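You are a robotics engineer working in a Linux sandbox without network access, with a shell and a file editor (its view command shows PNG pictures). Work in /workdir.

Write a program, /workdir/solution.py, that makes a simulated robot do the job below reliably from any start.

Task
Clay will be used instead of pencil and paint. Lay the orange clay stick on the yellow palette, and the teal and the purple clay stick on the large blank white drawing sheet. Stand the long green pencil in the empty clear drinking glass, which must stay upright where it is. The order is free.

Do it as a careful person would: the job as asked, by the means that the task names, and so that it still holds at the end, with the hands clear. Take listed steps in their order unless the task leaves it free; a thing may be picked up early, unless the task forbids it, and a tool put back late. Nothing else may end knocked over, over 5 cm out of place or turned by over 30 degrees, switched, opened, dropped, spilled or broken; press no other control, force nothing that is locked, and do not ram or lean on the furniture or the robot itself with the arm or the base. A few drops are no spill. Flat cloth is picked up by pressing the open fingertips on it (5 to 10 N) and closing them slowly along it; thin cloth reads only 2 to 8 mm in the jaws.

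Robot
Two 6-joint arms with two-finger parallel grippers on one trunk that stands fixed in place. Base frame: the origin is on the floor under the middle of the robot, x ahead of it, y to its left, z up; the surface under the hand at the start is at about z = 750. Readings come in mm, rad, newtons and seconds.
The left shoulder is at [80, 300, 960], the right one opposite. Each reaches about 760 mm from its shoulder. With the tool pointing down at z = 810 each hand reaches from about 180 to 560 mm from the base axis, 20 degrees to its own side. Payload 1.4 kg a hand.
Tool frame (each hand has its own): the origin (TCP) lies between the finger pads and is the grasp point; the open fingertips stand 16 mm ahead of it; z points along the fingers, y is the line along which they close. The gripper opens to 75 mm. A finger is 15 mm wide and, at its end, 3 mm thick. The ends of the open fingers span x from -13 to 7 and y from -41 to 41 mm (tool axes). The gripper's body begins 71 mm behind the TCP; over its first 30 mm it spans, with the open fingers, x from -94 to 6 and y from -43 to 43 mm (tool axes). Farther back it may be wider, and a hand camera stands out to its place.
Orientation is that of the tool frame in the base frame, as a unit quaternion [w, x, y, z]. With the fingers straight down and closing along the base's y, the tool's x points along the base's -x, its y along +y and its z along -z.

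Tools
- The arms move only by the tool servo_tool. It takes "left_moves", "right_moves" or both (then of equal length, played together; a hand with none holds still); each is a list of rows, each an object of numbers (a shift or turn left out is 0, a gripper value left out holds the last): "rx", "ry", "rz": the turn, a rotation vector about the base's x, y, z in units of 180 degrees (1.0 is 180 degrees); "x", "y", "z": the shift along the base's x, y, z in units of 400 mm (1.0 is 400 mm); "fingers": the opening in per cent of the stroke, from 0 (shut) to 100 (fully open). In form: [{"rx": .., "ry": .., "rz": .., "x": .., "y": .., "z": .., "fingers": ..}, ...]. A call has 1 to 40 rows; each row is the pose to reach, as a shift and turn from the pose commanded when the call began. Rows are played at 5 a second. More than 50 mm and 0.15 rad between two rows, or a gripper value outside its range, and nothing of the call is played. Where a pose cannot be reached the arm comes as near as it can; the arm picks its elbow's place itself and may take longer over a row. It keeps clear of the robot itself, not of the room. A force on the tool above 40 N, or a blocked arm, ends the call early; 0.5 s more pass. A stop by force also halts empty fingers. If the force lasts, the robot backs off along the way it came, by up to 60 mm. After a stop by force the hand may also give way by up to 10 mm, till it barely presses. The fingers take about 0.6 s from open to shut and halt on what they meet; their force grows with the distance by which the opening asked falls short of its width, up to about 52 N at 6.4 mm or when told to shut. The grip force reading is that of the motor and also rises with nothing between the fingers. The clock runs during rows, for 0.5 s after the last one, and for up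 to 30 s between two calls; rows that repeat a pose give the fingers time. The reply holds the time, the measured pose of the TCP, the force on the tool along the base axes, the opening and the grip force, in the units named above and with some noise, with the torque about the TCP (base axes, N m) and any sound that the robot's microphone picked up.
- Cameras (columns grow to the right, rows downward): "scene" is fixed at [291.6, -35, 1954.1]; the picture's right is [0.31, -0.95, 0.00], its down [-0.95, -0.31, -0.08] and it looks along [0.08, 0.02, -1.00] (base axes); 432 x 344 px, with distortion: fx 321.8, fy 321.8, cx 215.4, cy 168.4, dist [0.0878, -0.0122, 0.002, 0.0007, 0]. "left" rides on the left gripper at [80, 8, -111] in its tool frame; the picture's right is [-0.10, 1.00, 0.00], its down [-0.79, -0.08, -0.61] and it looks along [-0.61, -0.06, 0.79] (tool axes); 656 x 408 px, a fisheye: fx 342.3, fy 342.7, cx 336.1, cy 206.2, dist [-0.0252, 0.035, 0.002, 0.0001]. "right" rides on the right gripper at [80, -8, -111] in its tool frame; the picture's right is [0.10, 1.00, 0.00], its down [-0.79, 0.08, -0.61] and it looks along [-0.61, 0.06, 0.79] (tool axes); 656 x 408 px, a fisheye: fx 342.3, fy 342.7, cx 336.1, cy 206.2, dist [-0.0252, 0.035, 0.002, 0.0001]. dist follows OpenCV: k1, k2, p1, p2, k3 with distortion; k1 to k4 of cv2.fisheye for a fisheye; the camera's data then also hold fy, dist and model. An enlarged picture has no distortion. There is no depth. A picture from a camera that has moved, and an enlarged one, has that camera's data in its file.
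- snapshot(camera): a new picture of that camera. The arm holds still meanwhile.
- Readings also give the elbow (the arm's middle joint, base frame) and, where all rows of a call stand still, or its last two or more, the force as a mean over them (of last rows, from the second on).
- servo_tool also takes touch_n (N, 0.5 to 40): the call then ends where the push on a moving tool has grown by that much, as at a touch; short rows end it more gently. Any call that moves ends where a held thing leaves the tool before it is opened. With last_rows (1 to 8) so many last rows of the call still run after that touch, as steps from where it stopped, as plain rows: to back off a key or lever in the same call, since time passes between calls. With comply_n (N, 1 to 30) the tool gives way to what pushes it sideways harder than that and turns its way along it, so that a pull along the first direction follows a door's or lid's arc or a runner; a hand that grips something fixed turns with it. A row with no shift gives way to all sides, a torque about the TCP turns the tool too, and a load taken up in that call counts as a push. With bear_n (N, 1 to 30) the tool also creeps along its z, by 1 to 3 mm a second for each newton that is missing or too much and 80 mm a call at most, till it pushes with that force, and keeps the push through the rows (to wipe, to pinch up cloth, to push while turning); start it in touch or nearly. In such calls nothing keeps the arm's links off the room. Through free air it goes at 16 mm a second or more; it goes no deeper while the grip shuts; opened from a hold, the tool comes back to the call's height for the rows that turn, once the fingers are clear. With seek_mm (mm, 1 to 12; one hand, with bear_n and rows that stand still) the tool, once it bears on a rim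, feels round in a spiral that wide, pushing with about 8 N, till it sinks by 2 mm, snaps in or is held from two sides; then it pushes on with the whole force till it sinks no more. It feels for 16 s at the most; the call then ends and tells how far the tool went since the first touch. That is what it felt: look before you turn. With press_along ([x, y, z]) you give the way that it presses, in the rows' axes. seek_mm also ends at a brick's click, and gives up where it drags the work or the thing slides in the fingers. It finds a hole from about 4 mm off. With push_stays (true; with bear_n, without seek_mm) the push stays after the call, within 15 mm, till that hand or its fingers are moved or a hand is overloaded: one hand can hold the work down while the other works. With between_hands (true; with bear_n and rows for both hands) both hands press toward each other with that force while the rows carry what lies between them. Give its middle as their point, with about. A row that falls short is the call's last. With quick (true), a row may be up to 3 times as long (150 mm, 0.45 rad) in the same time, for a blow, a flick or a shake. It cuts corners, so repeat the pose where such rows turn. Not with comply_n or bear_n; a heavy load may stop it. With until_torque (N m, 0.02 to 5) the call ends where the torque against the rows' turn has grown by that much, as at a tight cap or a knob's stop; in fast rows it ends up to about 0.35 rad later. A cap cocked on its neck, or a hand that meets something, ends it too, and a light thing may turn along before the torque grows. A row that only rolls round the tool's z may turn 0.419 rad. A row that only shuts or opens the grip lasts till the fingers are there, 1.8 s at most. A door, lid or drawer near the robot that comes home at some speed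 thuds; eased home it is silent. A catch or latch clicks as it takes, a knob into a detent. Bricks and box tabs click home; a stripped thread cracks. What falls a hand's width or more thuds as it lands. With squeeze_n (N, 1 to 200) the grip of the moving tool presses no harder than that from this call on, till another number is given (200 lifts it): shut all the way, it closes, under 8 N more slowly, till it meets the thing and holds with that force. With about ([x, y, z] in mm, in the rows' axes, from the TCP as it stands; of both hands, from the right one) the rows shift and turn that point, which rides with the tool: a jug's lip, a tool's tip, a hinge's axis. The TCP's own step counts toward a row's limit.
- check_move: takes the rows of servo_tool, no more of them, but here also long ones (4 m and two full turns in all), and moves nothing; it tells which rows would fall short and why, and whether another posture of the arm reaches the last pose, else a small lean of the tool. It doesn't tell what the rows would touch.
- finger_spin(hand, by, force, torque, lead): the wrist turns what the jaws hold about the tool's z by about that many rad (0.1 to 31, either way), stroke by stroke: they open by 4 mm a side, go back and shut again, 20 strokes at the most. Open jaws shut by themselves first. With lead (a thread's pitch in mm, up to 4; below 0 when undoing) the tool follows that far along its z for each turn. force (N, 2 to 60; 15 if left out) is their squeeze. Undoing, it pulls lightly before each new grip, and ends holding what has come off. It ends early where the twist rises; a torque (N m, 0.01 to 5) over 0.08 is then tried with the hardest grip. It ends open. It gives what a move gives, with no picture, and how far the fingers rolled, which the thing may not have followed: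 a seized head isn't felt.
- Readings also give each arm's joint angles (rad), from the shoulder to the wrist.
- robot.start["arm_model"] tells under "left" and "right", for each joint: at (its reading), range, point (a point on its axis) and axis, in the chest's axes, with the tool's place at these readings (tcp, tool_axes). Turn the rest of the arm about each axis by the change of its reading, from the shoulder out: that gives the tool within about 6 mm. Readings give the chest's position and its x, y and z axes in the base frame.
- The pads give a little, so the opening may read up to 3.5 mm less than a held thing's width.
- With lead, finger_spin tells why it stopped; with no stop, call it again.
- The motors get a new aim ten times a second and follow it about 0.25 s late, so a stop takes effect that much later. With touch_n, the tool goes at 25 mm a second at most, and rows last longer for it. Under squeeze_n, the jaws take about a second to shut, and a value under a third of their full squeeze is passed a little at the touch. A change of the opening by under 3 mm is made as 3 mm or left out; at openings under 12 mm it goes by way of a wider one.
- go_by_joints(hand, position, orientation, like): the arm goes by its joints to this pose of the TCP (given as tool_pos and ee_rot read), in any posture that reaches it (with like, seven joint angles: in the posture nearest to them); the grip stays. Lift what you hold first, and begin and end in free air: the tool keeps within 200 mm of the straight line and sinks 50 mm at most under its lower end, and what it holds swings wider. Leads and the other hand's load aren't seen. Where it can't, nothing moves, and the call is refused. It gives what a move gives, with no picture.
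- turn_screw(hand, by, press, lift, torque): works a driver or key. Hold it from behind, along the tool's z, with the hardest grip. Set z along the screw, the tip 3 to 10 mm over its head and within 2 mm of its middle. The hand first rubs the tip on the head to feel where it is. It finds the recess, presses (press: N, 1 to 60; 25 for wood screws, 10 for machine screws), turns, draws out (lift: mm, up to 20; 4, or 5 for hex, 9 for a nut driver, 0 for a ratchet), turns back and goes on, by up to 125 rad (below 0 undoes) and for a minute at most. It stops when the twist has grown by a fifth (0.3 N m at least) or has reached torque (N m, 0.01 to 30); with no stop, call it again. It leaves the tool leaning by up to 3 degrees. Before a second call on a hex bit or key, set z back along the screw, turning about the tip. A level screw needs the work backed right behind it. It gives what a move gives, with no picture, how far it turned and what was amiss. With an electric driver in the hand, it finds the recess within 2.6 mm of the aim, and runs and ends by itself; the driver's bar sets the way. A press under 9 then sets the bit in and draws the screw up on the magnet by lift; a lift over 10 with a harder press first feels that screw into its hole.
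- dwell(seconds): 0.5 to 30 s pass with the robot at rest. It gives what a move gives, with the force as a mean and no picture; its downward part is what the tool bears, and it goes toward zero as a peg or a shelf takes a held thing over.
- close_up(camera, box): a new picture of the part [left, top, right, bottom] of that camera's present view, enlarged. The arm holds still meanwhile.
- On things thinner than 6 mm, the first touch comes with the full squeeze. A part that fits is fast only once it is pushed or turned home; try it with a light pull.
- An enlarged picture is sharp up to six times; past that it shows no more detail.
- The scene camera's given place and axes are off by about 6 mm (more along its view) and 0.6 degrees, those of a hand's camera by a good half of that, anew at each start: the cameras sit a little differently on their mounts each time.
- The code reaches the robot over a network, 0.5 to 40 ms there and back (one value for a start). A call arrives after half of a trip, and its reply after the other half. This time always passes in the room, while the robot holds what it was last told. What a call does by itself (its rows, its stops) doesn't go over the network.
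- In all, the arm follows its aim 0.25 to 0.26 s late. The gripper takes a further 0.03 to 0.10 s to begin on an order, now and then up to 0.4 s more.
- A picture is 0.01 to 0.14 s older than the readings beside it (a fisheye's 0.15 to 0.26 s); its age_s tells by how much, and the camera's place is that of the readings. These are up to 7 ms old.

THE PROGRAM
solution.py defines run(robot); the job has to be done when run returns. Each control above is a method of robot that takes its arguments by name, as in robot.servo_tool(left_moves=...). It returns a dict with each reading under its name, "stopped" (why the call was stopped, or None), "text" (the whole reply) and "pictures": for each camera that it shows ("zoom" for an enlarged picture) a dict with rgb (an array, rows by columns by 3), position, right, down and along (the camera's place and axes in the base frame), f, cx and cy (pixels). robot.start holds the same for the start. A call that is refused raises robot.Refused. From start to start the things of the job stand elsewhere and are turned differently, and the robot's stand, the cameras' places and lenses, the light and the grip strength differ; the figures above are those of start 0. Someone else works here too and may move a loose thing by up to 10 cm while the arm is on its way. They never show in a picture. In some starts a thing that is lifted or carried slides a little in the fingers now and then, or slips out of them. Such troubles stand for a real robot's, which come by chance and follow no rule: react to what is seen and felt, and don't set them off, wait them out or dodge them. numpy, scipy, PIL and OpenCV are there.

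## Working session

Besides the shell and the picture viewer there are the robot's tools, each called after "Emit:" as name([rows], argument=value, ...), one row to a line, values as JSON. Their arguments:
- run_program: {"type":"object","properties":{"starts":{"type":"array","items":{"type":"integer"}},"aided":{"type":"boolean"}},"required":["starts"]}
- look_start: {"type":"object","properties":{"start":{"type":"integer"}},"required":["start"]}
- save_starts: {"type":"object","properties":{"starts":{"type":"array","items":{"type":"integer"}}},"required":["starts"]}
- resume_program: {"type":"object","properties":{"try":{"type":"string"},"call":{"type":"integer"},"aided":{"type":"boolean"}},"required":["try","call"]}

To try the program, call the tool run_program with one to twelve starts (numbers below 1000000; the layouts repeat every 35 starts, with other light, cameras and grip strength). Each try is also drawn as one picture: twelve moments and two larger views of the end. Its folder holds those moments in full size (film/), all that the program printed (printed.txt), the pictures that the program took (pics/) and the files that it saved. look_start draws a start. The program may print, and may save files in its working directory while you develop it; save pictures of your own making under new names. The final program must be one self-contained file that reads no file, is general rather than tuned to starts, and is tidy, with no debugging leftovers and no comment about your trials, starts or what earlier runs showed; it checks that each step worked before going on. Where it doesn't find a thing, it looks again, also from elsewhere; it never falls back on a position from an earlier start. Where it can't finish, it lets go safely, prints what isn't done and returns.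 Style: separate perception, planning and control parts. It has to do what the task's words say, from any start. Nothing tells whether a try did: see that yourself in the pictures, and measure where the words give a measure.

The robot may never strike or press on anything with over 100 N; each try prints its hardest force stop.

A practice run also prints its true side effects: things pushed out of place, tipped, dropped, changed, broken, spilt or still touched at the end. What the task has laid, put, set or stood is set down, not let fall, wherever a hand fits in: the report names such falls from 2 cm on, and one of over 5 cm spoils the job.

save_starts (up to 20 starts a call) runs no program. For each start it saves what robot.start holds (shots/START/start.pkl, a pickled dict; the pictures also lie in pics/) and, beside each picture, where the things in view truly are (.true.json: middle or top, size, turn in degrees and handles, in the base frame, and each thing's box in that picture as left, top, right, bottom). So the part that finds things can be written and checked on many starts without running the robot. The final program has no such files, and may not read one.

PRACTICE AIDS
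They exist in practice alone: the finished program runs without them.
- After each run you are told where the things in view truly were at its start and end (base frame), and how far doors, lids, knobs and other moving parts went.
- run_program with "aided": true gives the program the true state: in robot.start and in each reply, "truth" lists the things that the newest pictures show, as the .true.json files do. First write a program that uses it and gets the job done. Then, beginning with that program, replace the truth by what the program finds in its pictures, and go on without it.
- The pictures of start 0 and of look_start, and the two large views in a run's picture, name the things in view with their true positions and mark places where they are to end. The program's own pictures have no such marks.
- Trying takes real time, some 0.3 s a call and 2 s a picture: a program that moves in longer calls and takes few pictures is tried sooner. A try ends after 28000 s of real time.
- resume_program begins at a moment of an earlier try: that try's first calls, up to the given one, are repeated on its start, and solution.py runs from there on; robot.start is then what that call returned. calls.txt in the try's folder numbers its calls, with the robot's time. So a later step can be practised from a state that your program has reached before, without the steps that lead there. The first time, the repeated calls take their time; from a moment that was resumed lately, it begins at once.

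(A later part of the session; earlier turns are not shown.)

```bash
cd /workdir && cat src/21_planning.py
```

```text
# ---------------------------------------------------------------- planning: grips, goals and routes

MAST = Vessel(np.array([0.0, 0.0, PLATE[1, 2]]), 40.0, 1000.0)
OWN_LANE, NEAR_THINGS = 430.0, 270.0
LOW_CLUTTER = 20.0
CARRY_HEIGHT = 40.0
HIGH_HOVER, LOW_HOVER = 70.0, 14.0
PENCIL_SLIDE, PENCIL_RELEASE = PENCIL_SIZE[0] / 2 - 32.0, 50.0
STICK_SLIDES = (0.0, -8.0, 8.0, -15.0, 15.0, -20.0, 20.0, -24.0, 24.0)
STICK_YAWS = np.radians([0, -14, 14, -28, 28])
GRIP_PITCHES = np.radians([0, -12, -24, 12, 22, 32, 40])
GRIP_ROLLS = np.radians([0, -7, 7, -13, 13])
# The room between each finger and the bar, and what so little room costs.
FINGER_MARGINS = ((13.0, 0.0), (9.0, 0.7), (6.0, 2.0))
SEAT_LEANS = np.radians([0, -6, 6, -11, 11])
ABOVE_RIM, ARRIVAL = 32.0, 15.0 * UP
PARK_HEIGHT = 985.0
LEAST_SLACK = 0.05
SHARES = np.linspace(0, 1, 25)[:, None]


def shortfall(value, good, bad, weight=1.0):
    """A cost that is zero at good and beyond, rises to the weight at bad, and is infinite past that."""
    return np.where(value < bad, np.inf, weight * (np.maximum(good - value, 0) / (good - bad)) ** 2)


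def sight_gaps(camera, points, centres, radii):
    """For each point, by how much its line of sight to the camera misses the balls."""
    rays = unit(camera - points)[..., None, :, :]
    offsets = centres[..., None, :] - points[..., None, :, :]
    along = np.maximum((offsets * rays).sum(-1, keepdims=True), 0)
    return (norm(offsets - along * rays) - radii[:, None]).min(-2)


def tool_rotation(azimuth, pitch=0.0, roll=0.0):
    """Fingers down and the hand's camera behind them, seen along the azimuth; pitch tips the fingers forward."""
    return turn_about("z", azimuth) @ turn_about("x", roll) @ turn_about("y", -pitch) @ TOOL_DOWN


def hover(pose, distance):
    """A little higher, and drawn back along the fingers."""
    return pose.shifted(12 * UP - distance * pose.R[..., 2])


def withdrawn(pose):
    """Drawn back level from a pencil that stands in the glass."""
    return pose.shifted(15 * UP - 75 * unit(pose.R[..., 2] * LEVEL))


@dataclass(frozen=True)
class Grip:
    """How the fingers take a bar that lies flat; the hand's camera is on the side away from the bar's axis.

    Roll and yaw keep the hand off an obstacle; the closing fingers then square the bar.
    """
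    slide: float
    pitch: float
    roll: float = 0.0
    yaw: float = 0.0
    margin: float = 0.0

    def __getitem__(self, index):
        return Grip(self.slide[index], self.pitch[index], self.roll[index], self.yaw[index], self.margin[index])

    @property
    def squared(self):
        return Grip(self.slide, self.pitch)

    def opening(self, size):
        return size[1] / np.cos(self.yaw) + 22 * abs(np.tan(self.yaw)) + 2 * self.margin

    def pose(self, centre, azimuth, surface):
        """The pose with the fingertips level with the surface."""
        R = tool_rotation(azimuth + self.yaw, self.pitch, self.roll)
        p = (centre + np.asarray(self.slide)[..., None] * heading(azimuth) - R @ PINCH) * LEVEL
        return Pose(p + (surface - (R[..., 2, :] @ FINGERTIP.T).min(-1))[..., None] * UP, R)

    def load(self, size):
        """The bar in the tool frame once the fingers have squared it, its axis pointing to the longer end."""
        bar = Bar(size[2] / 2 * UP, heading(0.0 if self.slide < 0 else np.pi), size)
        return bar.in_tool(self.squared.pose(np.zeros(3), np.array(0.0), 0.0))


@dataclass(frozen=True)
class Pick:
    cost: float
    colour: str
    hand: str
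    bar: Bar
    grip: Grip
    surface: float
    clearance: float

    @property
    def pose(self):
        return self.grip.pose(self.bar.centre, azimuth_of(self.bar.axis), self.surface)

    @property
    def opening(self):
        return self.grip.opening(self.bar.size)

    @property
    def kind(self):
        return self.colour, self.hand, round(self.grip.pitch, 2)

    def taken_at(self, pose):
        return replace(self, grip=replace(self.grip, slide=(pose.to_base(PINCH) - self.bar.centre) @ self.bar.axis))

    def is_met_at(self, pose):
        """Whether fingers at that pose stand on both sides of the right part of the bar."""
        miss = pose.to_base(PINCH) - self.pose.to_base(PINCH)
        along = 6.0 if abs(self.grip.slide) > 12 else 10.0
        return (abs(miss @ np.transpose([self.bar.axis, np.cross(UP, self.bar.axis), UP]))
                < [along, max(self.grip.margin - 3, 3.5), 7.0]).all()


@dataclass(frozen=True)
class Insertion:
    """How a held pencil goes into the glass: the hand's turn round it, and its lean as a rotation vector.

    Above the glass, swing and tilt are added to these; they fade as the pencil sinks.
    """
    azimuth: np.ndarray
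    lean: np.ndarray
    swing: np.ndarray = 0.0
    tilt: np.ndarray = 0.0

    def __getitem__(self, index):
        return Insertion(self.azimuth[index], self.lean[index], self.swing[index], self.tilt[index])

    def pose(self, load, glass, share):
        """The hand's pose at that share of the way from above the rim to the glass's floor."""
        depth = share * (ABOVE_RIM + glass.height - GLASS_FLOOR) - ABOVE_RIM
        lean, across = self.lean + (1 - share) * self.tilt, unit(np.cross(load.axis, [0.0, 1.0, 0.0]))
        R = (turn(lean) @ tool_rotation(self.azimuth + (1 - share) * self.swing)
             @ np.array([np.cross(across, load.axis), across, load.axis]))
        low_end = glass.rim - depth * UP - np.cross(lean, 0.4 * max(depth, 0) * UP)
        return Pose(low_end - R @ load.at(load.size[0] / 2), R)


@dataclass(frozen=True)
class Goal:
    cost: float
    pose: Pose


def cheapest(costs, poses):
    return Goal(costs.min(), poses[costs.argmin()]) if len(costs) and np.isfinite(costs.min()) else None


class Planner:
    """Plans for one arm while the other stands still. Till the glass is found, all below its height is solid."""

    def __init__(self, arm, other_balls, camera, scene):
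        self.arm, self.other_balls, self.camera, self.scene = arm, other_balls, camera, scene
        self.vessels, self.landmarks = [MAST, *scene.vessels()], scene.landmarks()
        self.floor = TABLE_Z + LOW_CLUTTER + (0.0 if scene.glass else GLASS_HEIGHT)

    def clearance(self, centres, radii):
        """From tall things, from the robot itself, and from the unknown space away from the job."""
        gaps = [vessel.distance(centres) for vessel in self.vessels] + [box_distance(centres, PLATE) + 8]
        gaps += [norm(centres - centre) - radius for centre, radius in zip(*self.other_balls)]
        known = [OWN_LANE - abs(centres[..., 1])] + [NEAR_THINGS - norm((centres - point)[..., :2])
                                                     for point in self.landmarks]
        return (np.min([*gaps, np.max(known, 0)], 0) - radii).min(-1)

    def clearance_at(self, poses, in_tool, wanted=True):
        """The clearance at each of the wanted poses; those out of reach have none."""
        result = np.zeros(len(poses.p))
        reached = (self.arm.reach(poses) > 0) & wanted
        if reached.any():
            result[reached] = self.clearance(*self.arm.balls(self.arm.posture(poses[reached]), in_tool))
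        return result

    def reach_cost(self, *poses):
        return shortfall(np.min([self.arm.reach(pose) for pose in poses], 0), 0.4, LEAST_SLACK, 5)

    def picks(self, colour):
        """Ways to take that bar, the cheapest first, one for each pitch and end."""
        bar, palette, picks = self.scene.bars[colour], self.scene.areas.get("palette"), {}
        surface = palette.z if palette and palette.margin(bar.centre) > 0 else TABLE_Z
        for side, yaw in product((bar, replace(bar, axis=-bar.axis)), [0.0] if colour == "green" else STICK_YAWS):
            for margin, margin_cost in FINGER_MARGINS:
                slides = [PENCIL_SLIDE, -PENCIL_SLIDE] if colour == "green" else STICK_SLIDES
                grips = Grip(*combinations(slides, GRIP_PITCHES, GRIP_ROLLS, [yaw], [margin]))
                costs, clearance = self.grip_costs(colour, side, grips, surface)
                for i in np.flatnonzero(np.isfinite(costs)):
                    kind = (grips.pitch[i], grips.slide[i] if colour == "green" else 0)
                    if kind not in picks or costs[i] + margin_cost < picks[kind].cost:
                        picks[kind] = Pick(costs[i] + margin_cost, colour, self.arm.hand, side, grips[i], surface,
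                                           clearance[i])
        return sorted(picks.values(), key=lambda pick: pick.cost)

    def grip_costs(self, colour, bar, grips, surface):
        """Costs and clearances of grips that share one opening."""
        poses, opening = grips.pose(bar.centre, azimuth_of(bar.axis), surface), grips[0].opening(bar.size)
        costs = (self.reach_cost(poses, hover(poses, HIGH_HOVER), poses.shifted(CARRY_HEIGHT * UP))
                 + (grips.pitch / 0.6) ** 2 + (grips.yaw / 0.25) ** 2)
        costs += (grips.roll / 0.06) ** 2 if colour == "green" else (grips.roll / 0.09) ** 2 + (grips.slide / 16) ** 2
        tips = [poses.to_base([x, side * (gap / 2 + 2), 16])
                for x, side, gap in product((-13, -3, 7), (-1, 1), (opening, bar.size[1]))]
        costs += shortfall(np.maximum(self.scene.gap_to_others(np.array(tips), colour).min(0), -4), 12, -4, 12)
        if grips.yaw[0]:
            ends = [poses.to_base(PINCH) + (end - grips.slide)[:, None] * heading(azimuth_of(bar.axis) + grips.yaw)
                    for end in np.linspace(-0.5, 0.5, 3) * bar.size[0]]
            room = np.min([vessel.distance(np.array(ends)).min(0) for vessel in self.vessels], 0) - bar.size[1] / 2
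            costs += shortfall(room, 15, 3, 3)
        open_to, balls = np.isfinite(costs), self.arm.hand_balls(opening)
        clearance = np.minimum(self.clearance_at(poses, balls, open_to),
                               self.clearance_at(hover(poses, LOW_HOVER), balls, open_to))
        arriving = self.clearance_at(hover(poses, HIGH_HOVER), self.arm.hand_balls(opening + 20), clearance > 4)
        return costs + shortfall(clearance, 50, 4, 14) + shortfall(arriving, 60, 12, 7), clearance

    def spot(self, pick, area):
        """The pose at which the picked bar lies on the area, well inside it and apart from other things."""
        colour, grip, size, coming_from = pick.colour, pick.grip, pick.bar.size, pick.pose
        centres = area.deep_points(18, max(area.depth.max() - 70, 35))
        index, azimuth = combinations(np.arange(len(centres)), np.radians(np.arange(0, 360, 15)))
        poses = grip.squared.pose(centres[index], azimuth, area.z)
        outline = centres[index] + np.linspace(-0.5, 0.5, 5)[:, None, None] * size[0] * heading(azimuth)
        others = [bar.distance(outline).min(0) for other, bar in self.scene.bars.items() if other != colour]
        if area.z == TABLE_Z:
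            others.append(-self.scene.clutter.margin(outline).max(0))
        costs = (self.reach_cost(poses, poses.shifted(CARRY_HEIGHT * UP))
                 + shortfall(area.margin(outline).min(0), 70, 20, 6) + sum(shortfall(gap, 50, 22, 5) for gap in others)
                 + norm(poses.p - coming_from.p) / 400 + norm(poses.turn_from(coming_from)) / 4)
        best = np.argsort(costs)[:300]
        clearance = self.clearance_at(poses[best], self.arm.hand_balls(size[1] + 18))
        return cheapest(costs[best] + shortfall(clearance, 60, 20, 8), poses[best])

    def sight_cost(self, poses, load):
        """What speaks against these poses if the scene camera is to show the pencil's low end and the rim."""
        centres, radii = self.arm.balls(self.arm.posture(poses), self.arm.hand_balls(load.size[1]))
        low_green = poses.to_base(load.at(PENCIL_GREEN / 2))[:, None]
        end_gap = sight_gaps(self.camera, low_green, centres, radii)[:, 0]
        rim_seen = (sight_gaps(self.camera, self.scene.glass.rim_points(12), centres, radii) > 14).mean(-1)
        return shortfall(end_gap, 32, 13, 5) + shortfall(rim_seen, 0.8, 0.0, 4)

    def seats(self, load):
        """The ways to hold a pencil that stands on the glass's floor, and their costs."""
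        azimuth, *lean = combinations(np.radians(np.arange(0, 360, 7.5)), *[SEAT_LEANS] * 2, [0.0])
        seats = Insertion(azimuth, np.stack(lean, -1))
        seated = seats.pose(load, self.scene.glass, 1.0)
        costs = self.reach_cost(seated, withdrawn(seated)) + shortfall(-norm(seats.lean), 0.0, -0.23, 8)
        for poses, least in ((seated, 2), (withdrawn(seated), 8)):
            clearance = self.clearance_at(poses, self.arm.hand_balls(PENCIL_RELEASE), np.isfinite(costs))
            costs += shortfall(clearance, 35, least, 4)
        return seats, costs

    def insertions(self, load):
        """Pairs of cost and way to bring the pencil into the glass, the cheapest first."""
        glass, (seats, costs) = self.scene.glass, self.seats(load)
        index, swing, *tilt = combinations(np.argsort(costs)[:80], np.radians([0, -15, 15]),
                                           *[np.radians([0, -10, 10, -20, 20])] * 2, [0.0])
        ways = Insertion(seats.azimuth[index], seats.lean[index], swing, np.stack(tilt, -1))
        above = ways.pose(load, glass, 0.0)
        costs = (costs[index] + self.reach_cost(above, above.shifted(ARRIVAL), ways.pose(load, glass, 0.5))
                 + (norm(ways.tilt) / 0.22) ** 2 + (swing / 0.3) ** 2)
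        best = np.argsort(costs)[:600]
        ways, above = ways[best], above[best]
        costs = (costs[best] + self.sight_cost(above, load)
                 + shortfall(self.clearance_at(above, self.arm.hand_balls(0.0)), 50, 20, 3))
        return [(costs[i], ways[i]) for i in np.argsort(costs) if np.isfinite(costs[i])]

    def finish_cost(self, pick):
        """What it costs to bring the bar to its goal after this pick."""
        if pick.colour == "green":
            return min((cost for cost, _ in self.insertions(pick.grip.load(pick.bar.size))), default=np.inf)
        spot = self.spot(pick, self.scene.areas[GOALS[pick.colour]])
        return spot.cost if spot else np.inf

    def best_pick(self, colour, handicap, to_beat):
        """The pick that is cheapest together with what follows it and with its handicap."""
        best = None
        picks = [replace(pick, cost=pick.cost + handicap(pick)) for pick in self.picks(colour)]
        for pick in sorted(picks, key=lambda pick: pick.cost):
            if pick.cost >= to_beat:
                break
            cost = pick.cost + self.finish_cost(pick)
            if cost < to_beat:
                best, to_beat = replace(pick, cost=cost), cost
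        return best

    def parking_poses(self, radii):
        radius, azimuth = combinations(radii, np.radians(np.arange(-80, 81, 16)))
        return Pose(self.arm.base + radius[:, None] * heading(azimuth) + PARK_HEIGHT * UP, tool_rotation(azimuth))

    def hiding(self, poses, points):
        """The share of the points that the arm hides from the scene camera."""
        return (sight_gaps(self.camera, points, *self.arm.balls(self.arm.posture(poses), HAND_HULL)) < 12).mean(-1)

    def way_to_park(self, start, points, in_tool):
        """The route to a drawn-in pose that hides few of the points; none if the arm is as well off where it is."""
        poses = self.parking_poses([150.0, 210.0])
        hiding = self.hiding(poses, points)
        costs = (40 * hiding + abs(self.arm.posture(poses)[:, 0]) / 3 + self.reach_cost(poses) / 5
                 + shortfall(self.clearance_at(poses, in_tool), 50, 22, 3))
        parked = start.p[2] > PARK_HEIGHT - 25 and norm((start.p - self.arm.base) * LEVEL) < 230
        for i in np.argsort(costs)[:min(6, np.isfinite(costs).sum())]:
            if parked and self.hiding(start, points) <= hiding[i]:
                break
            legs = self.route(start, poses[i], in_tool)
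            if legs:
                return legs
        return []

    def lookout(self, point, earlier):
        """A pose from which the hand's camera shows that point beyond the fingertips, unlike the earlier poses."""
        distance, *degrees = combinations([420, 360, 300], range(0, 360, 15), range(-20, 51, 10), range(-20, 21, 10))
        R = tool_rotation(*np.radians(degrees))
        rays = R @ CLEAR_RAY
        poses = Pose(point - distance[:, None] * rays - R @ HAND_CAMERA, R)
        likeness = [(R[:, :, 1] @ pose.R[:, 1]) ** 2 for pose in earlier]
        costs = (self.reach_cost(poses) / 2 + shortfall(-rays[:, 2], 1.0, 0.7, 6) + (R[:, 2, 1] / 0.3) ** 2
                 + (420 - distance) / 35 + sum(3 * like + 3 * like ** 6 for like in likeness))
        clearance = self.clearance_at(poses, self.arm.hand_balls(FULL_OPENING), np.isfinite(costs))
        return cheapest(costs + shortfall(clearance, 70, 30, 4), poses)

    def plain_routes(self, start, goal):
        """Routes of three legs: up, across and down."""
        first, last = self.arm.posture(start), self.arm.posture(goal)
        swept = self.arm.pose(first + (last - first) * SHARES)
        way = goal.p - start.p
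        inward = unit((self.arm.base - (start.p + goal.p) / 2) * LEVEL)
        sideways = np.cross(UP, unit(way * LEVEL))
        bulges = [np.zeros(3)] + [size * sideways for size in (60, -60, 130, -130)] + [90 * inward, 180 * inward]
        heights = [0.0] + [z for z in (830, 880, 940, 1000, 1060, 1120) if z > min(start.p[2], goal.p[2]) + 15]
        for line, bulge, height in product((start.p + way * SHARES, swept.p), bulges, heights):
            up, down = (max(height - end.p[2], 0) * UP for end in (start, goal))
            across = line + up + (down - up) * SHARES + np.sin(np.pi * SHARES) * bulge
            yield [start.shifted(up * SHARES[::4]), Pose(across, swept.R), goal.shifted(down * SHARES[::-4])]

    def bent_routes(self, start, goal):
        """Routes on which each joint swings out in its own way."""
        first, last = self.arm.posture(start), self.arm.posture(goal)
        waves = np.sin(np.pi * SHARES * [1, 2]) * [0.35, 0.12]
        for sizes in np.random.default_rng(0).normal(size=(1500, 2, len(first))):
            yield [self.arm.pose(first + (last - first) * SHARES + waves @ sizes)]

    def route(self, start, goal, in_tool, lift_cost=0.0):
        """Legs of poses that lead clear of everything, or None."""
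        for routes in (self.plain_routes, self.bent_routes):
            options, best = [], (np.inf, None)
            for legs in routes(start, goal):
                path = Pose.joined(*legs)
                lift = path.p[:, 2].max() - max(start.p[2], goal.p[2])
                options.append((norm(np.diff(path.p, axis=0)).sum() + lift_cost * lift, path, legs))
            for cost, path, legs in sorted(options, key=lambda option: option[0]):
                if cost < best[0]:
                    best = min(best, (cost + self.route_risk(path, in_tool), legs), key=lambda option: option[0])
            if best[1]:
                return best[1]
        return None

    def route_risk(self, poses, in_tool):
        """A cost, in mm of way, for coming near to things; infinite if the poses can't be followed."""
        slack, posture = self.arm.reach(poses), self.arm.posture(poses)
        if slack.min() < min(LEAST_SLACK, slack[0] - 0.01) or abs(np.diff(posture, axis=0)).max() > 0.5:
            return np.inf
        centres, radii = self.arm.balls(posture, in_tool)
        clearance = self.clearance(centres, radii)
        height = (centres[..., 2] - radii).min(-1) - self.floor
        limits = ((clearance, 20), (height, 12), (self.arm.own_clearance(centres, radii), 12))
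        if any(gap.min() < min(least, gap[0] - 3, gap[-1] - 3) for gap, least in limits):
            return np.inf
        lacks = np.maximum([(55 - clearance) / 15, (0.2 - slack) / 0.1, (16 - height) / 5], 0)
        return (lacks ** 2).sum(0)[1:] @ norm(np.diff(centres, axis=0)).max(-1)
```

```bash
cd /workdir && cat src/30_control.py; cat dev/hook.py; cat dev/tr.py; cat dev/replay.py; cat dev/pics.py
```

```text
# ---------------------------------------------------------------- control

FREE_STEP, CARRY_STEP, FINE_STEP, TURN_STEP = 32.0, 20.0, 8.0, 0.1
FEEL_STEP, LIGHT_TOUCH, FIRM_TOUCH = 3.0, 2.0, 4.5
STICK_SQUEEZE, PENCIL_SQUEEZE = 5.0, 20.0
RELEASE = 15.0


class Link:
    """The connection to the robot, with its newest readings."""

    def __init__(self, robot):
        self.robot, self.readings = robot, robot.start

    def wait(self, seconds):
        self.readings = self.robot.dwell(seconds=seconds)

    def servo(self, **arguments):
        try:
            self.readings = self.robot.servo_tool(**arguments)
        except self.robot.Refused as refusal:
            raise Trouble(f"a move was refused: {refusal}") from refusal
        if self.readings["stopped"]:
            raise Trouble(f"a move was stopped: {self.readings['stopped']}")


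def resampled(path, step):
    """The path in even steps that are short enough for rows, beginning with its first pose."""
    effort = np.maximum(norm(np.diff(path.p, axis=0)) / step, norm(path[1:].turn_from(path[:-1])) / TURN_STEP)
    along = np.r_[0, np.cumsum(effort + 1e-4)]
    marks = np.linspace(0, along[-1], int(np.ceil(along[-1])) + 1)
    return Pose(np.stack([np.interp(marks, along, values) for values in path.p.T], -1),
                Slerp(along, Rotation.from_matrix(path.R))(marks).as_matrix())


class Hand:
    """Moves one hand. The soft arm lags behind its commands, so every move is reckoned from the measured pose."""

    def __init__(self, link, name):
        self.link, self.name, self.arm = link, name, Arm(link.robot.start, name)
        self.load = None

    @property
    def pose(self):
        w, x, y, z = self.link.readings[f"{self.name}_ee_rot"]
        return Pose(np.array(self.link.readings[f"{self.name}_tool_pos"], float),
                    Rotation.from_quat([x, y, z, w]).as_matrix())

    @property
    def gap(self):
        return self.link.readings[f"{self.name}_finger_gap"]

    @property
    def squeezes(self):
        return self.link.readings[f"{self.name}_gripper_force"] > 1.0

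    @property
    def upward_force(self):
        return self.link.readings[f"{self.name}_wrist_force"][2]

    @property
    def outline(self):
        return self.arm.hand_balls(self.gap, self.load)

    def balls(self, in_tool):
        return self.arm.balls(self.arm.posture(self.pose), in_tool)

    def holds(self, bar):
        return 2.5 < self.gap < max(bar.size[1:]) + 5

    def _play(self, rows, **options):
        self.link.servo(**{f"{self.name}_moves": rows}, **options)
        if self.load and not self.holds(self.load):
            raise Trouble("the load has left the fingers")

    def follow(self, path, step=None):
        poses = resampled(Pose.joined(self.pose, path), step or (CARRY_STEP if self.load else FREE_STEP))
        for first in range(0, len(poses.p) - 1, 40):
            part = poses[first + 1:first + 41]
            values = np.hstack([(part.p - poses.p[first]) / 400, part.turn_from(poses[first]) / np.pi])
            self._play([dict(zip(("x", "y", "z", "rx", "ry", "rz"), row)) for row in values.tolist()])

    def shift(self, shift):
        self.follow(self.pose.shifted(shift), FINE_STEP)

    def travel(self, legs):
        for leg in legs:
            if norm(np.ptp(leg.p, axis=0)) > 3 or norm(leg[-1].turn_from(leg[0])) > 0.03:
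                self.follow(leg)
        if legs and not self.is_at(legs[-1][-1], 35):
            raise Trouble("the hand did not arrive")

    def is_at(self, goal, tolerance):
        lever = max(norm(self.load.points()).max(), 80.0) if self.load else 80.0
        return norm(goal.p - self.pose.p) < tolerance and norm(goal.turn_from(self.pose)) < tolerance / lever

    def settle(self, goal, tolerance=2.5):
        """Go straight to a pose nearby, and correct what friction leaves."""
        for _ in range(4):
            if self.is_at(goal, tolerance):
                return
            self.follow(goal, FINE_STEP)
        if not self.is_at(goal, 12):
            raise Trouble("the hand does not get to its place")

    def touch_down(self, goal, press, deepest):
        """Sink onto whatever lies at about the goal, till the command is so many mm ahead of the hand.

        Friction also halts the hand, and shows as a force; so a halt counts later if it is early or the force is low.
        Returns how far above the goal the hand was stopped; it goes no farther below it than the given depth.
        """
        self.settle(goal.shifted(10 * UP), 3.5)
        pressed = 0.0
        for _ in range(30):
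            before, force = self.pose.p, self.upward_force
            height = before[2] - goal.p[2]
            early = np.clip(height - 1, 0, 7)
            enough = min(press, early) if force > 5.5 else press + early if force > 2.5 else 18.0
            if pressed >= enough or height < -deepest:
                break
            self.shift(-FEEL_STEP * UP + (0.0 if pressed else 0.5) * (goal.p - before) * LEVEL)
            sunk = max(before[2] - self.pose.p[2], 0)
            pressed = pressed + FEEL_STEP - sunk if sunk < FEEL_STEP / 2 and self.upward_force > 0.3 else 0.0
        self.shift(pressed * UP)
        return height

    def lift(self):
        self.settle(self.pose.shifted(CARRY_HEIGHT * UP), 7)

    def rise_to(self, z):
        """Creep up till the hand is no lower than that."""
        for _ in range(4):
            if self.pose.p[2] < z:
                self.shift(2.0 * UP)

    def set_opening(self, opening):
        self.load = None
        self._play([{"fingers": 100 * min(opening / FULL_OPENING, 1.0)}])

    def release(self):
        """Open a little. Fingers that catch in a hollow on the way close halfway again, so as not to lift it."""
        before = self.gap
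        self.set_opening(before + RELEASE)
        if self.gap < min(before + RELEASE, FULL_OPENING) - 3:
            self.set_opening((before + self.gap) / 2)

    def grip(self, load):
        squeeze = PENCIL_SQUEEZE if load.size == PENCIL_SIZE else STICK_SQUEEZE
        for _ in range(4):
            before = self.gap
            self._play([{"fingers": 0.0}], squeeze_n=squeeze)
            if before - self.gap < 1.0:
                break
        if not self.holds(load):
            raise Trouble("the fingers did not get hold of it")
        self.load = load


# ---- dev hook (not in the final file)
import pickle as _pk, time as _tm, functools as _ft, traceback as _tb
_T=[]; _LOG=[]; _D=[0]
def _f(v):
    if isinstance(v,Pose):
        if v.p.ndim>1: return f"path->{_f(v[-1])}"
        z=v.R[:,2]; return f"P{np.round(v.p,1).tolist()}tilt{np.degrees(np.arccos(np.clip(-z[2],-1,1))):.0f}"
    if isinstance(v,Pick): g=v.grip; return f"Pick({v.colour},{v.hand},cost{v.cost:.1f},c{v.clearance:.0f},{_f(v.bar)},s{g.slide:.0f} p{np.degrees(g.pitch):.0f} r{np.degrees(g.roll):.0f} y{np.degrees(g.yaw):.0f} m{g.margin:.0f} surf{v.surface:.1f})"
    if isinstance(v,Bar): return f"Bar{np.round(v.centre,1).tolist()}{np.round(v.axis,2).tolist()}"
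    if isinstance(v,Vessel): return f"V{np.round(v.foot[:2],1).tolist()}"
    if isinstance(v,Hand): return v.name
    if isinstance(v,Goal): return f"Goal({v.cost:.1f},{_f(v.pose)})"
    if isinstance(v,Insertion): return f"Ins(az{np.degrees(v.azimuth):.0f} lean{np.round(np.degrees(v.lean[:2]))} swing{np.degrees(v.swing):.0f} tilt{np.round(np.degrees(v.tilt[:2]))})"
    if isinstance(v,Scene): return ' '.join([f"{k[:2]}{np.round(b.centre[:2]).tolist()}" for k,b in v.bars.items()]+[f"{k[:2]}{np.round(a.middle[:2]).tolist()}" for k,a in v.areas.items()]+[_f(v.glass),*map(_f,v.jugs),f"stands={v.pencil_stands}"])
    if isinstance(v,np.ndarray): return str(np.round(v,1).tolist()) if v.size<7 else f"arr{v.shape}"
    if isinstance(v,(float,np.floating)): return f"{v:.1f}"
    if v is None or isinstance(v,(str,int,bool,np.bool_)): return str(v)
    return type(v).__name__
def _say(s): _T.append(f"{len(_LOG):3} "+' '*_D[0]+s)
def _wrap(fn,name,after=None,skip=1):
    @_ft.wraps(fn)
    def w(*a,**k):
        _say(f"{name}({', '.join(map(_f,a[skip:]))})"); _D[0]+=1; n=len(_T)
        try: r=fn(*a,**k)
        except Trouble as e: _say(f"!! {e}"); raise
        finally: _D[0]-=1
        s=(_f(r) if r is not None else '')+(' '+after(*a) if after else '')
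        if len(_T)==n: _T[-1]+=' = '+s
        elif s: _say(f" = {s}")
        return r
    return w
for _c,_ns in ((Job,'travel stand_clear search_for search_for_sheet overlook put_back sight check_glass recalibrate choose fetch set_down lay_stick stand_pencil aim_pencil wind_up nudge'),(Hand,'settle touch_down rise_to'),(Planner,'')):
    for _n in _ns.split():
        if hasattr(_c,_n): setattr(_c,_n,_wrap(getattr(_c,_n),_n))
Job.survey=_wrap(Job.survey,'survey',lambda j:_f(j.scene))
Job.measure_pencil=_wrap(Job.measure_pencil,'measure',lambda j,h:f"{_f(h.load)} low {_f(h.load.in_base(h.pose).at(93.5))} {_f(j.scene.glass)}")
Hand.grip=_wrap(Hand.grip,'grip',lambda h,l:f"gap {h.gap} F {h.link.readings[h.name+'_gripper_force']}")
Hand.set_opening=_wrap(Hand.set_opening,'open',lambda h,l:f"gap {h.gap}")
Hand.follow=_wrap(Hand.follow,'.',lambda h,p,*a:f"err{_f(h.pose.p-np.reshape(p.p,(-1,3))[-1])} at z{h.pose.p[2]} F{h.link.readings[h.name+'_wrist_force']} gap {h.gap}")
find_pencil_end=_wrap(find_pencil_end,'find_end')
class _Proxy:
    def __init__(s,r): s._r=r; s.start=r.start; s.Refused=r.Refused
    def __getattr__(s,n):
        def call(**k):
            r=getattr(s._r,n)(**k); c={a:b for a,b in r.items() if a!='pictures'}
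            c['pictures']={a:{x:y for x,y in p.items() if x!='rgb'} for a,p in (r.get('pictures') or {}).items()}
            _LOG.append((n,k,c)); return r
        return call
_run=run
def run(robot):
    t=_tm.time()
    try: _run(_Proxy(robot))
    except Exception: _T.append(_tb.format_exc()); print(_T[-1][-700:])
    finally:
        open('trace.txt','w').write('\n'.join(_T)); _pk.dump(_LOG,open('log.pkl','wb')); print(f"calls {len(_LOG)} real {_tm.time()-t:.0f}s")
import sys,re,glob
d=sorted(glob.glob('runs/*'+sys.argv[1]))[-1]; a,b=(int(sys.argv[2]),int(sys.argv[3])) if len(sys.argv)>3 else (0,9999); dots=len(sys.argv)>4
for l in open(d+'/trace.txt'):
    l=l.rstrip()
    m=re.match(r'\s*(\d+) ',l)
    if m and not a<=int(m[1])<=b: continue
    if not dots and re.match(r'\s*\d+ +(\.\(|settle|open|rise|check_glass\(\) = $|stand_clear|fetch|set_down)',l): continue
    l=re.sub(r'sight\(\w+, Pick\(.*?surf([\d.]+)\)\) = Pick\(.*?(Bar.*?\].*?\]).*',r'sight@\1 = \2',l)
    print(l.replace(', ',',')[:200])
"""rebuild survey views from a run's log"""
import sys; sys.path[:0]=['/workdir','/workdir/dev']
import numpy as np,cv2,pickle
import solution as S
from pics import run
class FakeRobot:
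    Refused=RuntimeError
    def __init__(s,suffix):
        s.L,s.pic,s.state=run(suffix); n=int(suffix.split('start')[1]); s.start=pickle.load(open(f'/workdir/shots/{n%35}/start.pkl','rb'))
def job(suffix,i,shift=(0,0,0)):
    r=FakeRobot(suffix); j=S.Job(r); j.link.readings=r.state(i); j.eyes.shift=np.array(shift,float); return j
def picture(j,i):
    r=j.link.robot; j.link.readings=r.state(i)
    if r.L[i][0]=='snapshot':
        r.snapshot=lambda **k:{'pictures':{k['camera']:r.pic(i)}}; return j.eyes.from_hand(j.hands[r.L[i][1]['camera']])
    r.close_up=lambda **k:{'pictures':{'zoom':r.pic(i)}}
    return j.eyes._without_arms(j.eyes._enlarge(np.array([100,100]),2.5),14)
def views(j,a,b):
    table,rims=(S.TopView.whole(z) for z in (755,882))
    for i in range(a,b):
        if j.link.robot.L[i][0]=='close_up': p=picture(j,i); table.add(p); rims.add(p)
    return table,rims,p.position
def img(view,lo=0.,hi=1.1): return (np.clip((view.rgb*view.seen[...,None]-lo)/(hi-lo),0,1)[...,::-1]*255).astype(np.uint8)
def cached(n,M=S):
    ds,cam=pickle.load(open(f'/tmp/views/{n}.pkl','rb')); out=[]
    for d,z in zip(ds,(755,882)):
        v=M.TopView.whole(z); g=v.grid; v.__dict__.update(d); v.grid=g; out.append(v)
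    return (*out,cam)
def cached_starts():
    import glob; return sorted(int(f.split('/')[-1][:-4]) for f in glob.glob('/tmp/views/*.pkl'))
"""pictures of a run by call index (as in trace.txt)"""
import glob,pickle,cv2,numpy as np,sys
def run(suffix):
    d=sorted(glob.glob('/workdir/runs/*'+suffix))[-1]; L=pickle.load(open(d+'/log.pkl','rb'))
    fs=[f for f in sorted(glob.glob(d+'/pics/*.png'),key=lambda f:int(f.split('/')[-1].split('_')[0])) if not f.split('/')[-1].startswith('000')]
    idx=[i for i,l in enumerate(L) if l[2]['pictures']]; assert len(idx)==len(fs),(len(idx),len(fs))
    def pic(i):
        p=dict(list(L[i][2]['pictures'].values())[0]); p['rgb']=cv2.imread(fs[idx.index(i)])[...,::-1].copy(); return p
    def state(i): return next(l[2] for l in L[i::-1] if l[0]=='servo_tool')
    return L,pic,state
if __name__=='__main__':
    from show import tile
    ims=[];lab=[]
    for a in sys.argv[3:]:
        s,ii=a.split(':'); L,pic,_=run(s)
        for i in ii.split(','): ims.append(pic(int(i))['rgb'][...,::-1].copy()); lab.append(f'{s[-7:]}:{i}')
    tile(ims,int(sys.argv[1]),int(sys.argv[2]),labels=lab)
```

```bash
cd /workdir && cat src/10_perception.py | sed -n 1,330p
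```

```text
# ---------------------------------------------------------------- perception

# Lowest and highest hue in degrees, and lowest saturation, once the table is made white.
COLOURS = {"orange": (10, 42, 0.5), "teal": (160, 200, 0.38), "purple": (248, 295, 0.3),
           "green": (105, 160, 0.3), "upright green": (78, 160, 0.22), "yellow": (48, 75, 0.35)}
SHEET_SLOPE = 0.002
CLEAR_EDGES = 0.27
WORKSPACE = np.array([[100.0, -600.0, TABLE_Z], [860.0, 760.0, TABLE_Z]])
BAR_LEVEL, RIM_LEVEL = TABLE_Z + STICK_SIZE[2] / 2, TABLE_Z + GLASS_HEIGHT


class Picture:
    """A white-balanced camera picture with its geometry and a mask of what the robot itself hides."""

    def __init__(self, data, shift=0.0):
        self.position = np.array(data["position"], float) + shift
        self.axes = np.array([data["right"], data["down"], data["along"]], float)
        self.focal = np.array([data["f"], data.get("fy", data["f"])])
        self.middle = np.array([data["cx"], data["cy"]])
        self.fisheye = data.get("model") == "fisheye"
        self.dist = np.array(data.get("dist", np.zeros(5)), float)
        rgb = np.asarray(data["rgb"], np.float32)
        lightness = rgb.min(2)
        white = np.median(rgb[lightness >= np.percentile(lightness, 75)], 0)
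        self.rgb = rgb / np.maximum(white, 1)
        self.size = np.array(rgb.shape[1::-1])
        self.hidden = np.zeros(rgb.shape[:2], np.uint8)

    def project(self, points):
        local = (points - self.position) @ self.axes.T
        k = self.dist
        if self.fisheye:
            angle = np.arctan2(norm(local[..., :2]), local[..., 2])[..., None]
            flat = unit(local[..., :2]) * angle * np.polyval([*k[::-1], 1], angle ** 2)
        else:
            flat = local[..., :2] / np.maximum(local[..., 2:], 1e-3)
            square = np.minimum((flat ** 2).sum(-1, keepdims=True), 2.0)
            skew = k[[3, 2]]
            flat = flat * (np.polyval([k[4], k[1], k[0], 1], square) + 2 * (flat @ skew)[..., None]) + square * skew
        return np.clip(self.middle + self.focal * flat, -1e4, 1e4)

    def shows(self, points, border=0):
        pixels = self.project(points)
        return ((pixels >= border) & (pixels <= self.size - 1 - border)).all(-1)

    def box_at(self, pixel, zoom):
        """The part of the picture round that pixel, as close_up takes it."""
        size = self.size / zoom
        low = np.clip(pixel - size / 2, 0, self.size - size)
        return [int(v) for v in (*low, *(low + size))]

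    def hide_balls(self, centres, radii):
        sizes = radii * self.focal[0] / np.maximum((centres - self.position) @ self.axes[2], 50)
        for pixel, size in zip(self.project(centres), sizes):
            cv2.circle(self.hidden, (int(pixel[0]), int(pixel[1])), int(size), 1, -1)

    def outline(self, points):
        hull = cv2.convexHull(self.project(points).astype(np.int32))
        return cv2.fillConvexPoly(np.zeros_like(self.hidden), hull, 1)

    def hide_gripper(self, parts):
        """Hide the dark pixels on and near the given convex parts."""
        near = cv2.dilate(np.max([self.outline(part) for part in parts], 0), np.ones((31, 31), np.uint8))
        smooth = cv2.blur(self.rgb, (3, 3))
        dark = (smooth.max(2) < 0.6) & (np.ptp(smooth, axis=2) < 0.14)
        self.hidden |= cv2.dilate(near & dark, np.ones((5, 5), np.uint8))


def colour_mask(rgb, colour, sheen=0.0):
    """Where the picture has that colour, which a sheen may have made paler by the given share."""
    low, high, saturation = COLOURS[colour]
    hue, sat, value = cv2.split(cv2.cvtColor(rgb, cv2.COLOR_RGB2HSV))
    return (hue > low) & (hue < high) & (sat > saturation * (1 - sheen)) & (value > 0.25)


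def disc(radius):
    return cv2.getStructuringElement(cv2.MORPH_ELLIPSE, (2 * int(round(radius)) + 1,) * 2)


def blank_mask(rgb):
    """Where the surface is as white as the table or the sheet."""
    smooth = cv2.blur(rgb, (3, 3))
    return (smooth.min(2) > 0.72) & (np.ptp(smooth, axis=2) < 0.12)


def pale_mask(rgb):
    """Where the surface is white, or white in a shadow."""
    return (rgb.min(2) > 0.35) & (np.ptp(rgb, axis=2) < 0.2)


def largest_patch(mask):
    labels, _ = ndimage.label(mask)
    return labels == 1 + np.bincount(labels.ravel(), minlength=2)[1:].argmax()


def peak(scores):
    return np.array(np.unravel_index(scores.argmax(), scores.shape))


def onto_plane(camera, points, z):
    """Where the camera's rays through the points meet a level plane."""
    return camera + (points - camera) * (z - camera[2]) / (points[..., 2:] - camera[2])


class TopView:
    """A level plane seen from above, pieced together from pictures."""

    def __init__(self, low, high, z, step, pictures):
        self.grid, self.step = Grid(np.array([low[0], low[1], z], float), step), step
        self.shape = tuple(np.ceil((np.array(high[:2]) - low[:2]) / step).astype(int))
        self.rgb = np.ones(self.shape + (3,), np.float32)
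        self.slope = np.zeros(self.shape + (2,), np.float32)
        self.weight = np.zeros(self.shape, np.float32)
        for picture in pictures:
            self.add(picture)

    @classmethod
    def whole(cls, z, *pictures):
        return cls(*WORKSPACE, z, 1.25, pictures)

    @classmethod
    def around(cls, point, half, step, picture):
        return cls(point - half, point + half, point[2], step, [picture])

    @property
    def seen(self):
        return self.weight > 0

    def sees(self, points):
        return self.grid.sample(self.seen, points)

    def points(self, mask):
        return self.grid.point(np.argwhere(mask))

    def within(self, radius, point):
        return norm((self.grid.cells(self.shape) - point) * LEVEL) < radius

    def mask(self, colour, sheen=0.0):
        return colour_mask(self.rgb, colour, sheen) & self.seen

    def add(self, picture):
        """Take over the cells that lie nearer to the middle of this picture than of the earlier ones."""
        cells = self.grid.cells(self.shape)
        shown = 8 * np.argwhere(picture.shows(cells[::8, ::8]))
        if not len(shown):
            return
        window = tuple(slice(max(low - 8, 0), high + 9) for low, high in zip(shown.min(0), shown.max(0)))
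        pixels = picture.project(cells[window]).astype(np.float32)
        rgb = cv2.remap(picture.rgb, pixels, None, cv2.INTER_LINEAR, borderMode=cv2.BORDER_REPLICATE)
        clear = cv2.remap(1 - picture.hidden, pixels, None, cv2.INTER_NEAREST) > 0
        inside = np.minimum(pixels, picture.size - 1 - pixels).min(-1)
        weight = np.minimum(cv2.distanceTransform(clear.astype(np.uint8), cv2.DIST_L2, 3), inside - 1)
        better = weight > self.weight[window]
        self.rgb[window][better], self.weight[window][better] = rgb[better], weight[better]
        self.slope[window][better] = self._faint_slope(rgb, weight > 0)[better]

    def _faint_slope(self, rgb, valid):
        """The relative change of brightness per mm on white surfaces, zero elsewhere."""
        light = cv2.GaussianBlur(np.log(rgb[..., :2].mean(2) + 0.01), (0, 0), 2.0 / self.step)
        plain = cv2.erode((blank_mask(rgb) & valid).astype(np.uint8), disc(6 / self.step))
        return np.stack(np.gradient(light, self.step), -1) * plain[..., None]


def bar_kernel(length, width, angle, step):
    """Weights for the inside of a turned rectangle and for a band round it."""
    half = int((length / 2 + 12) / step)
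    offsets = Grid(-half * step * LEVEL, step).cells((2 * half + 1,) * 2)
    distance = Bar(np.zeros(3), heading(angle), (length, width)).distance(offsets)
    return [(part / part.sum()).astype(np.float32) for part in (distance <= 0, (distance > 4) & (distance < 10))]


def match_bar(mask, seen, length, width, angle, step):
    """Score and cell of the rectangle that the mask fills best and overflows least, also where the view ends."""
    def mean(layer, kernel):
        return cv2.filter2D(layer.astype(np.float32), -1, kernel, borderType=cv2.BORDER_CONSTANT)

    inside, band = bar_kernel(length, width, angle, step)
    score = (mean(mask - 0.5 * (seen & ~mask), inside) - 1.5 * mean(mask, band)
             - 0.8 * np.maximum(mean(seen, inside - band), 0))
    return score.max(), peak(score)


def main_axis(points):
    return np.linalg.eigh(np.cov(points.T))[1][:, -1]


def coloured_length(size):
    return PENCIL_GREEN if size == PENCIL_SIZE else size[0]


def find_bar(view, colour, least_score=0.5, sheen=0.25):
    """The stick of that colour, lying flat or on edge, or the pencil for green."""
    sizes = [PENCIL_SIZE] if colour == "green" else [STICK_SIZE, STICK_ON_EDGE]
    length, mask = coloured_length(sizes[0]), view.mask(colour, sheen)
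    ground = (pale_mask(view.rgb) | view.mask("yellow")) & view.seen
    labels, _ = ndimage.label(cv2.dilate(mask.astype(np.uint8), disc(2 / view.step)))
    best, pad = (least_score, None), int(0.6 * length / view.step)
    for label, box in enumerate(ndimage.find_objects(labels), 1):
        cells = np.argwhere((labels[box] == label) & mask[box])
        if not 0.2 < len(cells) * view.step ** 2 / (length * sizes[0][1]) < 5:
            continue
        window = tuple(slice(max(side.start - pad, 0), side.stop + pad) for side in box)
        around = cv2.dilate((labels[window] == label).astype(np.uint8), disc(10 / view.step)) > mask[window]
        if colour == "orange" and ground[window][around].mean() < 0.3:
            continue
        angles = azimuth_of(main_axis(cells)) + np.radians([0, 1.5, -1.5, 4, -4, 8, -8, 15, -15, 25, -25, 40, -40])
        for size, angle in product(sizes, angles):
            score, cell = match_bar(mask[window], view.seen[window], length, size[1], angle, view.step)
            if score > best[0]:
                best = (score, Bar(view.grid.point(cell + [side.start for side in window]), heading(angle), size))
    return best[1] and fit_bar(view, view.points(mask), best[1])


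def fit_bar(view, points, rough):
    """The bar that fits the coloured points, placed by its visible ends."""
    length = coloured_length(rough.size)
    points = points[replace(rough, size=(1.1 * length, rough.size[1])).distance(points) < 5]
    centre, axis = points.mean(0), main_axis(points)
    ends = [centre + sign * axis * np.percentile(sign * (points - centre) @ axis, 99.5) for sign in (1, -1)]
    ends = [end for end in ends if view.sees(end + 6 * unit(end - centre))]
    if ends:
        centre = np.mean([end - unit(end - centre) * length / 2 for end in ends], 0)
    return Bar(centre, axis, rough.size)


def coloured_corners(bar):
    """Points on the edges of the bar's coloured part; the pencil is round, the sticks' edges are blunt."""
    angles = (np.arange(8) + 0.5) * np.pi / 4
    section = np.clip(heading(angles)[:, :2] * (1.05 if bar.size == PENCIL_SIZE else 2.2), -1, 1) * bar.size[1:] / 2
    across = unit(np.cross(UP, bar.axis))
    rings = bar.at(np.linspace(-0.5, 0.5, 5) * coloured_length(bar.size))
    return (rings[:, None] + section @ [across, np.cross(bar.axis, across)]).reshape(-1, 3)


def patch_extent(picture, colour, expected):
    """Directions, how far the coloured patch near the expected outline reaches in them, and where it is cut off."""
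    near = cv2.dilate(expected, disc(30)) > picture.hidden
    mask = colour_mask(cv2.blur(picture.rgb, (3, 3)), colour, sheen=0.55 if colour == "green" else 0.3) & near
    labels, count = ndimage.label(cv2.morphologyEx(mask.astype(np.uint8), cv2.MORPH_OPEN, disc(1)))
    votes = np.bincount(labels.ravel(), cv2.blur(expected.astype(np.float32), (31, 31)).ravel() + 0.01)
    pixels = np.argwhere(labels == 1 + votes[1:].argmax())[:, ::-1] if count else []
    if len(pixels) < 0.2 * (expected > picture.hidden).sum() + 30:
        return None
    corners = cv2.approxPolyDP(cv2.convexHull(pixels.astype(np.int32)), 1.0, True)[:, 0]
    sides = np.roll(corners, -1, 0) - corners
    long = norm(sides) > 25
    all_round = heading(np.arange(24) * np.pi / 12)[:, :2]
    directions = np.vstack([all_round, unit(sides[long] @ [[0, -1], [1, 0]])])
    touched = np.vstack([pixels[(pixels @ all_round.T).argmax(0)], (corners + sides // 2)[long]])
    room = cv2.distanceTransform(np.pad(near, 1).astype(np.uint8), cv2.DIST_L2, 3)[1:-1, 1:-1]
    return directions, (pixels @ directions.T).max(0) + 0.5, room[touched[:, 1], touched[:, 0]] < 4


def fit_outline(picture, colour, bar, along):
    """The bar as a hand's camera shows it from close by, or None if no patch near the given bar has its outline.

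    The hand's true tilt and height are not well known, so the bar may lie higher and aslant to that camera.
    The result is levelled about the point that lies so far along its axis.
    """
    extent = patch_extent(picture, colour, picture.outline(coloured_corners(bar)))
    if not extent:
        return None
    directions, reach, cut_off = extent
    spread = np.array([25.0, 25.0, 5.0, 0.3, 0.06, 1.0])

    def changed(shift, yaw, slope):
        axis = unit(heading(azimuth_of(bar.axis) + yaw) + slope * UP)
        return Bar(bar.at(along) + shift - along * axis, axis, bar.size)

    def misses(values):
        *shift, yaw, slope, blur = values * spread
        excess = (picture.project(coloured_corners(changed(shift, yaw, slope))) @ directions.T).max(0) + blur - reach
        return np.r_[np.where(cut_off, np.minimum(excess, 0), excess) / 2.5, values]

    best = least_squares(misses, np.zeros(len(spread)), loss="soft_l1", f_scale=1.5)
    *shift, yaw, _, _ = best.x * spread
    return changed(shift, yaw, 0.0) if (best.fun ** 2).sum() < 45 else None


def find_pencil_end(picture, pencil):
    """The lower end of the green of a pencil that is held roughly as given, its axis pointing down."""
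    expected = pencil.at(PENCIL_GREEN / 2)
    view = TopView.around(expected, 110, 0.7, picture)
    mask = view.mask("upright green")
    shaft = onto_plane(picture.position, pencil.at(np.linspace(-0.5, 0.5, 12) * PENCIL_GREEN), expected[2])
    labels, count = ndimage.label(cv2.dilate(mask.astype(np.uint8), disc(1.5 / view.step)))
    blobs = [view.points((labels == label) & mask) for label in range(1, count + 1)]
    blobs = [blob for blob in blobs if len(blob) * view.step ** 2 > 30]
    if not blobs:
        return None
    blob = min(blobs, key=lambda points: norm(points[:, None] - shaft).min(1).mean() - np.sqrt(len(points)) * view.step)
    along = (blob - shaft[0]) @ unit(blob.mean(0) - shaft[0] + shaft[-1] - shaft[0])
    end = blob[along > np.percentile(along, 99) - 0.8 * PENCIL_SIZE[1]].mean(0)
    return end if norm(end - expected) < 60 else None


def pencil_stands_in(view, glass):
    """Whether green leans over the glass's rim, and reaches no farther out than a pencil that stands in it."""
    mask = view.mask("upright green")
    labels, _ = ndimage.label(cv2.dilate(mask.astype(np.uint8), disc(5 / view.step)))
    touching = np.unique(view.grid.sample(labels, glass.rim_points(64)))
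    distances = norm(view.points(mask & np.isin(labels, touching[touching > 0])) - glass.rim)
    return len(distances) * view.step ** 2 > 60 and distances.max() < 3 * glass.radius


def shows_pencil_in(picture, glass):
    """Whether a hand's camera sees green where a pencil that stands in the glass would be."""
    room = glass.with_pencil.rim_points()
    region = picture.outline(np.vstack([room, glass.rim_points() - glass.height * UP])) > picture.hidden
    return (colour_mask(cv2.blur(picture.rgb, (3, 3)), "upright green") & region).sum() > 150


def is_free(view, stick, colour):
    """Whether the surface round the place meant for a held stick looks like its goal: yellow, or white."""
    held = cv2.dilate(view.mask(colour).astype(np.uint8), disc(4 / view.step)) > 0
    near = (stick.distance(view.grid.cells(view.shape)) < 20) & view.seen & ~held
    fitting = view.mask("yellow") if GOALS[colour] == "palette" else pale_mask(view.rgb)
    return (near & ~fitting).sum() <= 0.15 * near.sum()


def area_of(view, mask, z):
    mask = np.pad(mask > 0, 1)
    depth = (ndimage.distance_transform_edt(mask) - ndimage.distance_transform_edt(~mask))[1:-1, 1:-1]
    return Area(Grid(view.grid.corner * LEVEL + z * UP, view.step), depth * view.step)


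def find_palette(view):
    yellow = cv2.morphologyEx(view.mask("yellow").astype(np.uint8), cv2.MORPH_CLOSE, disc(3 / view.step))
```

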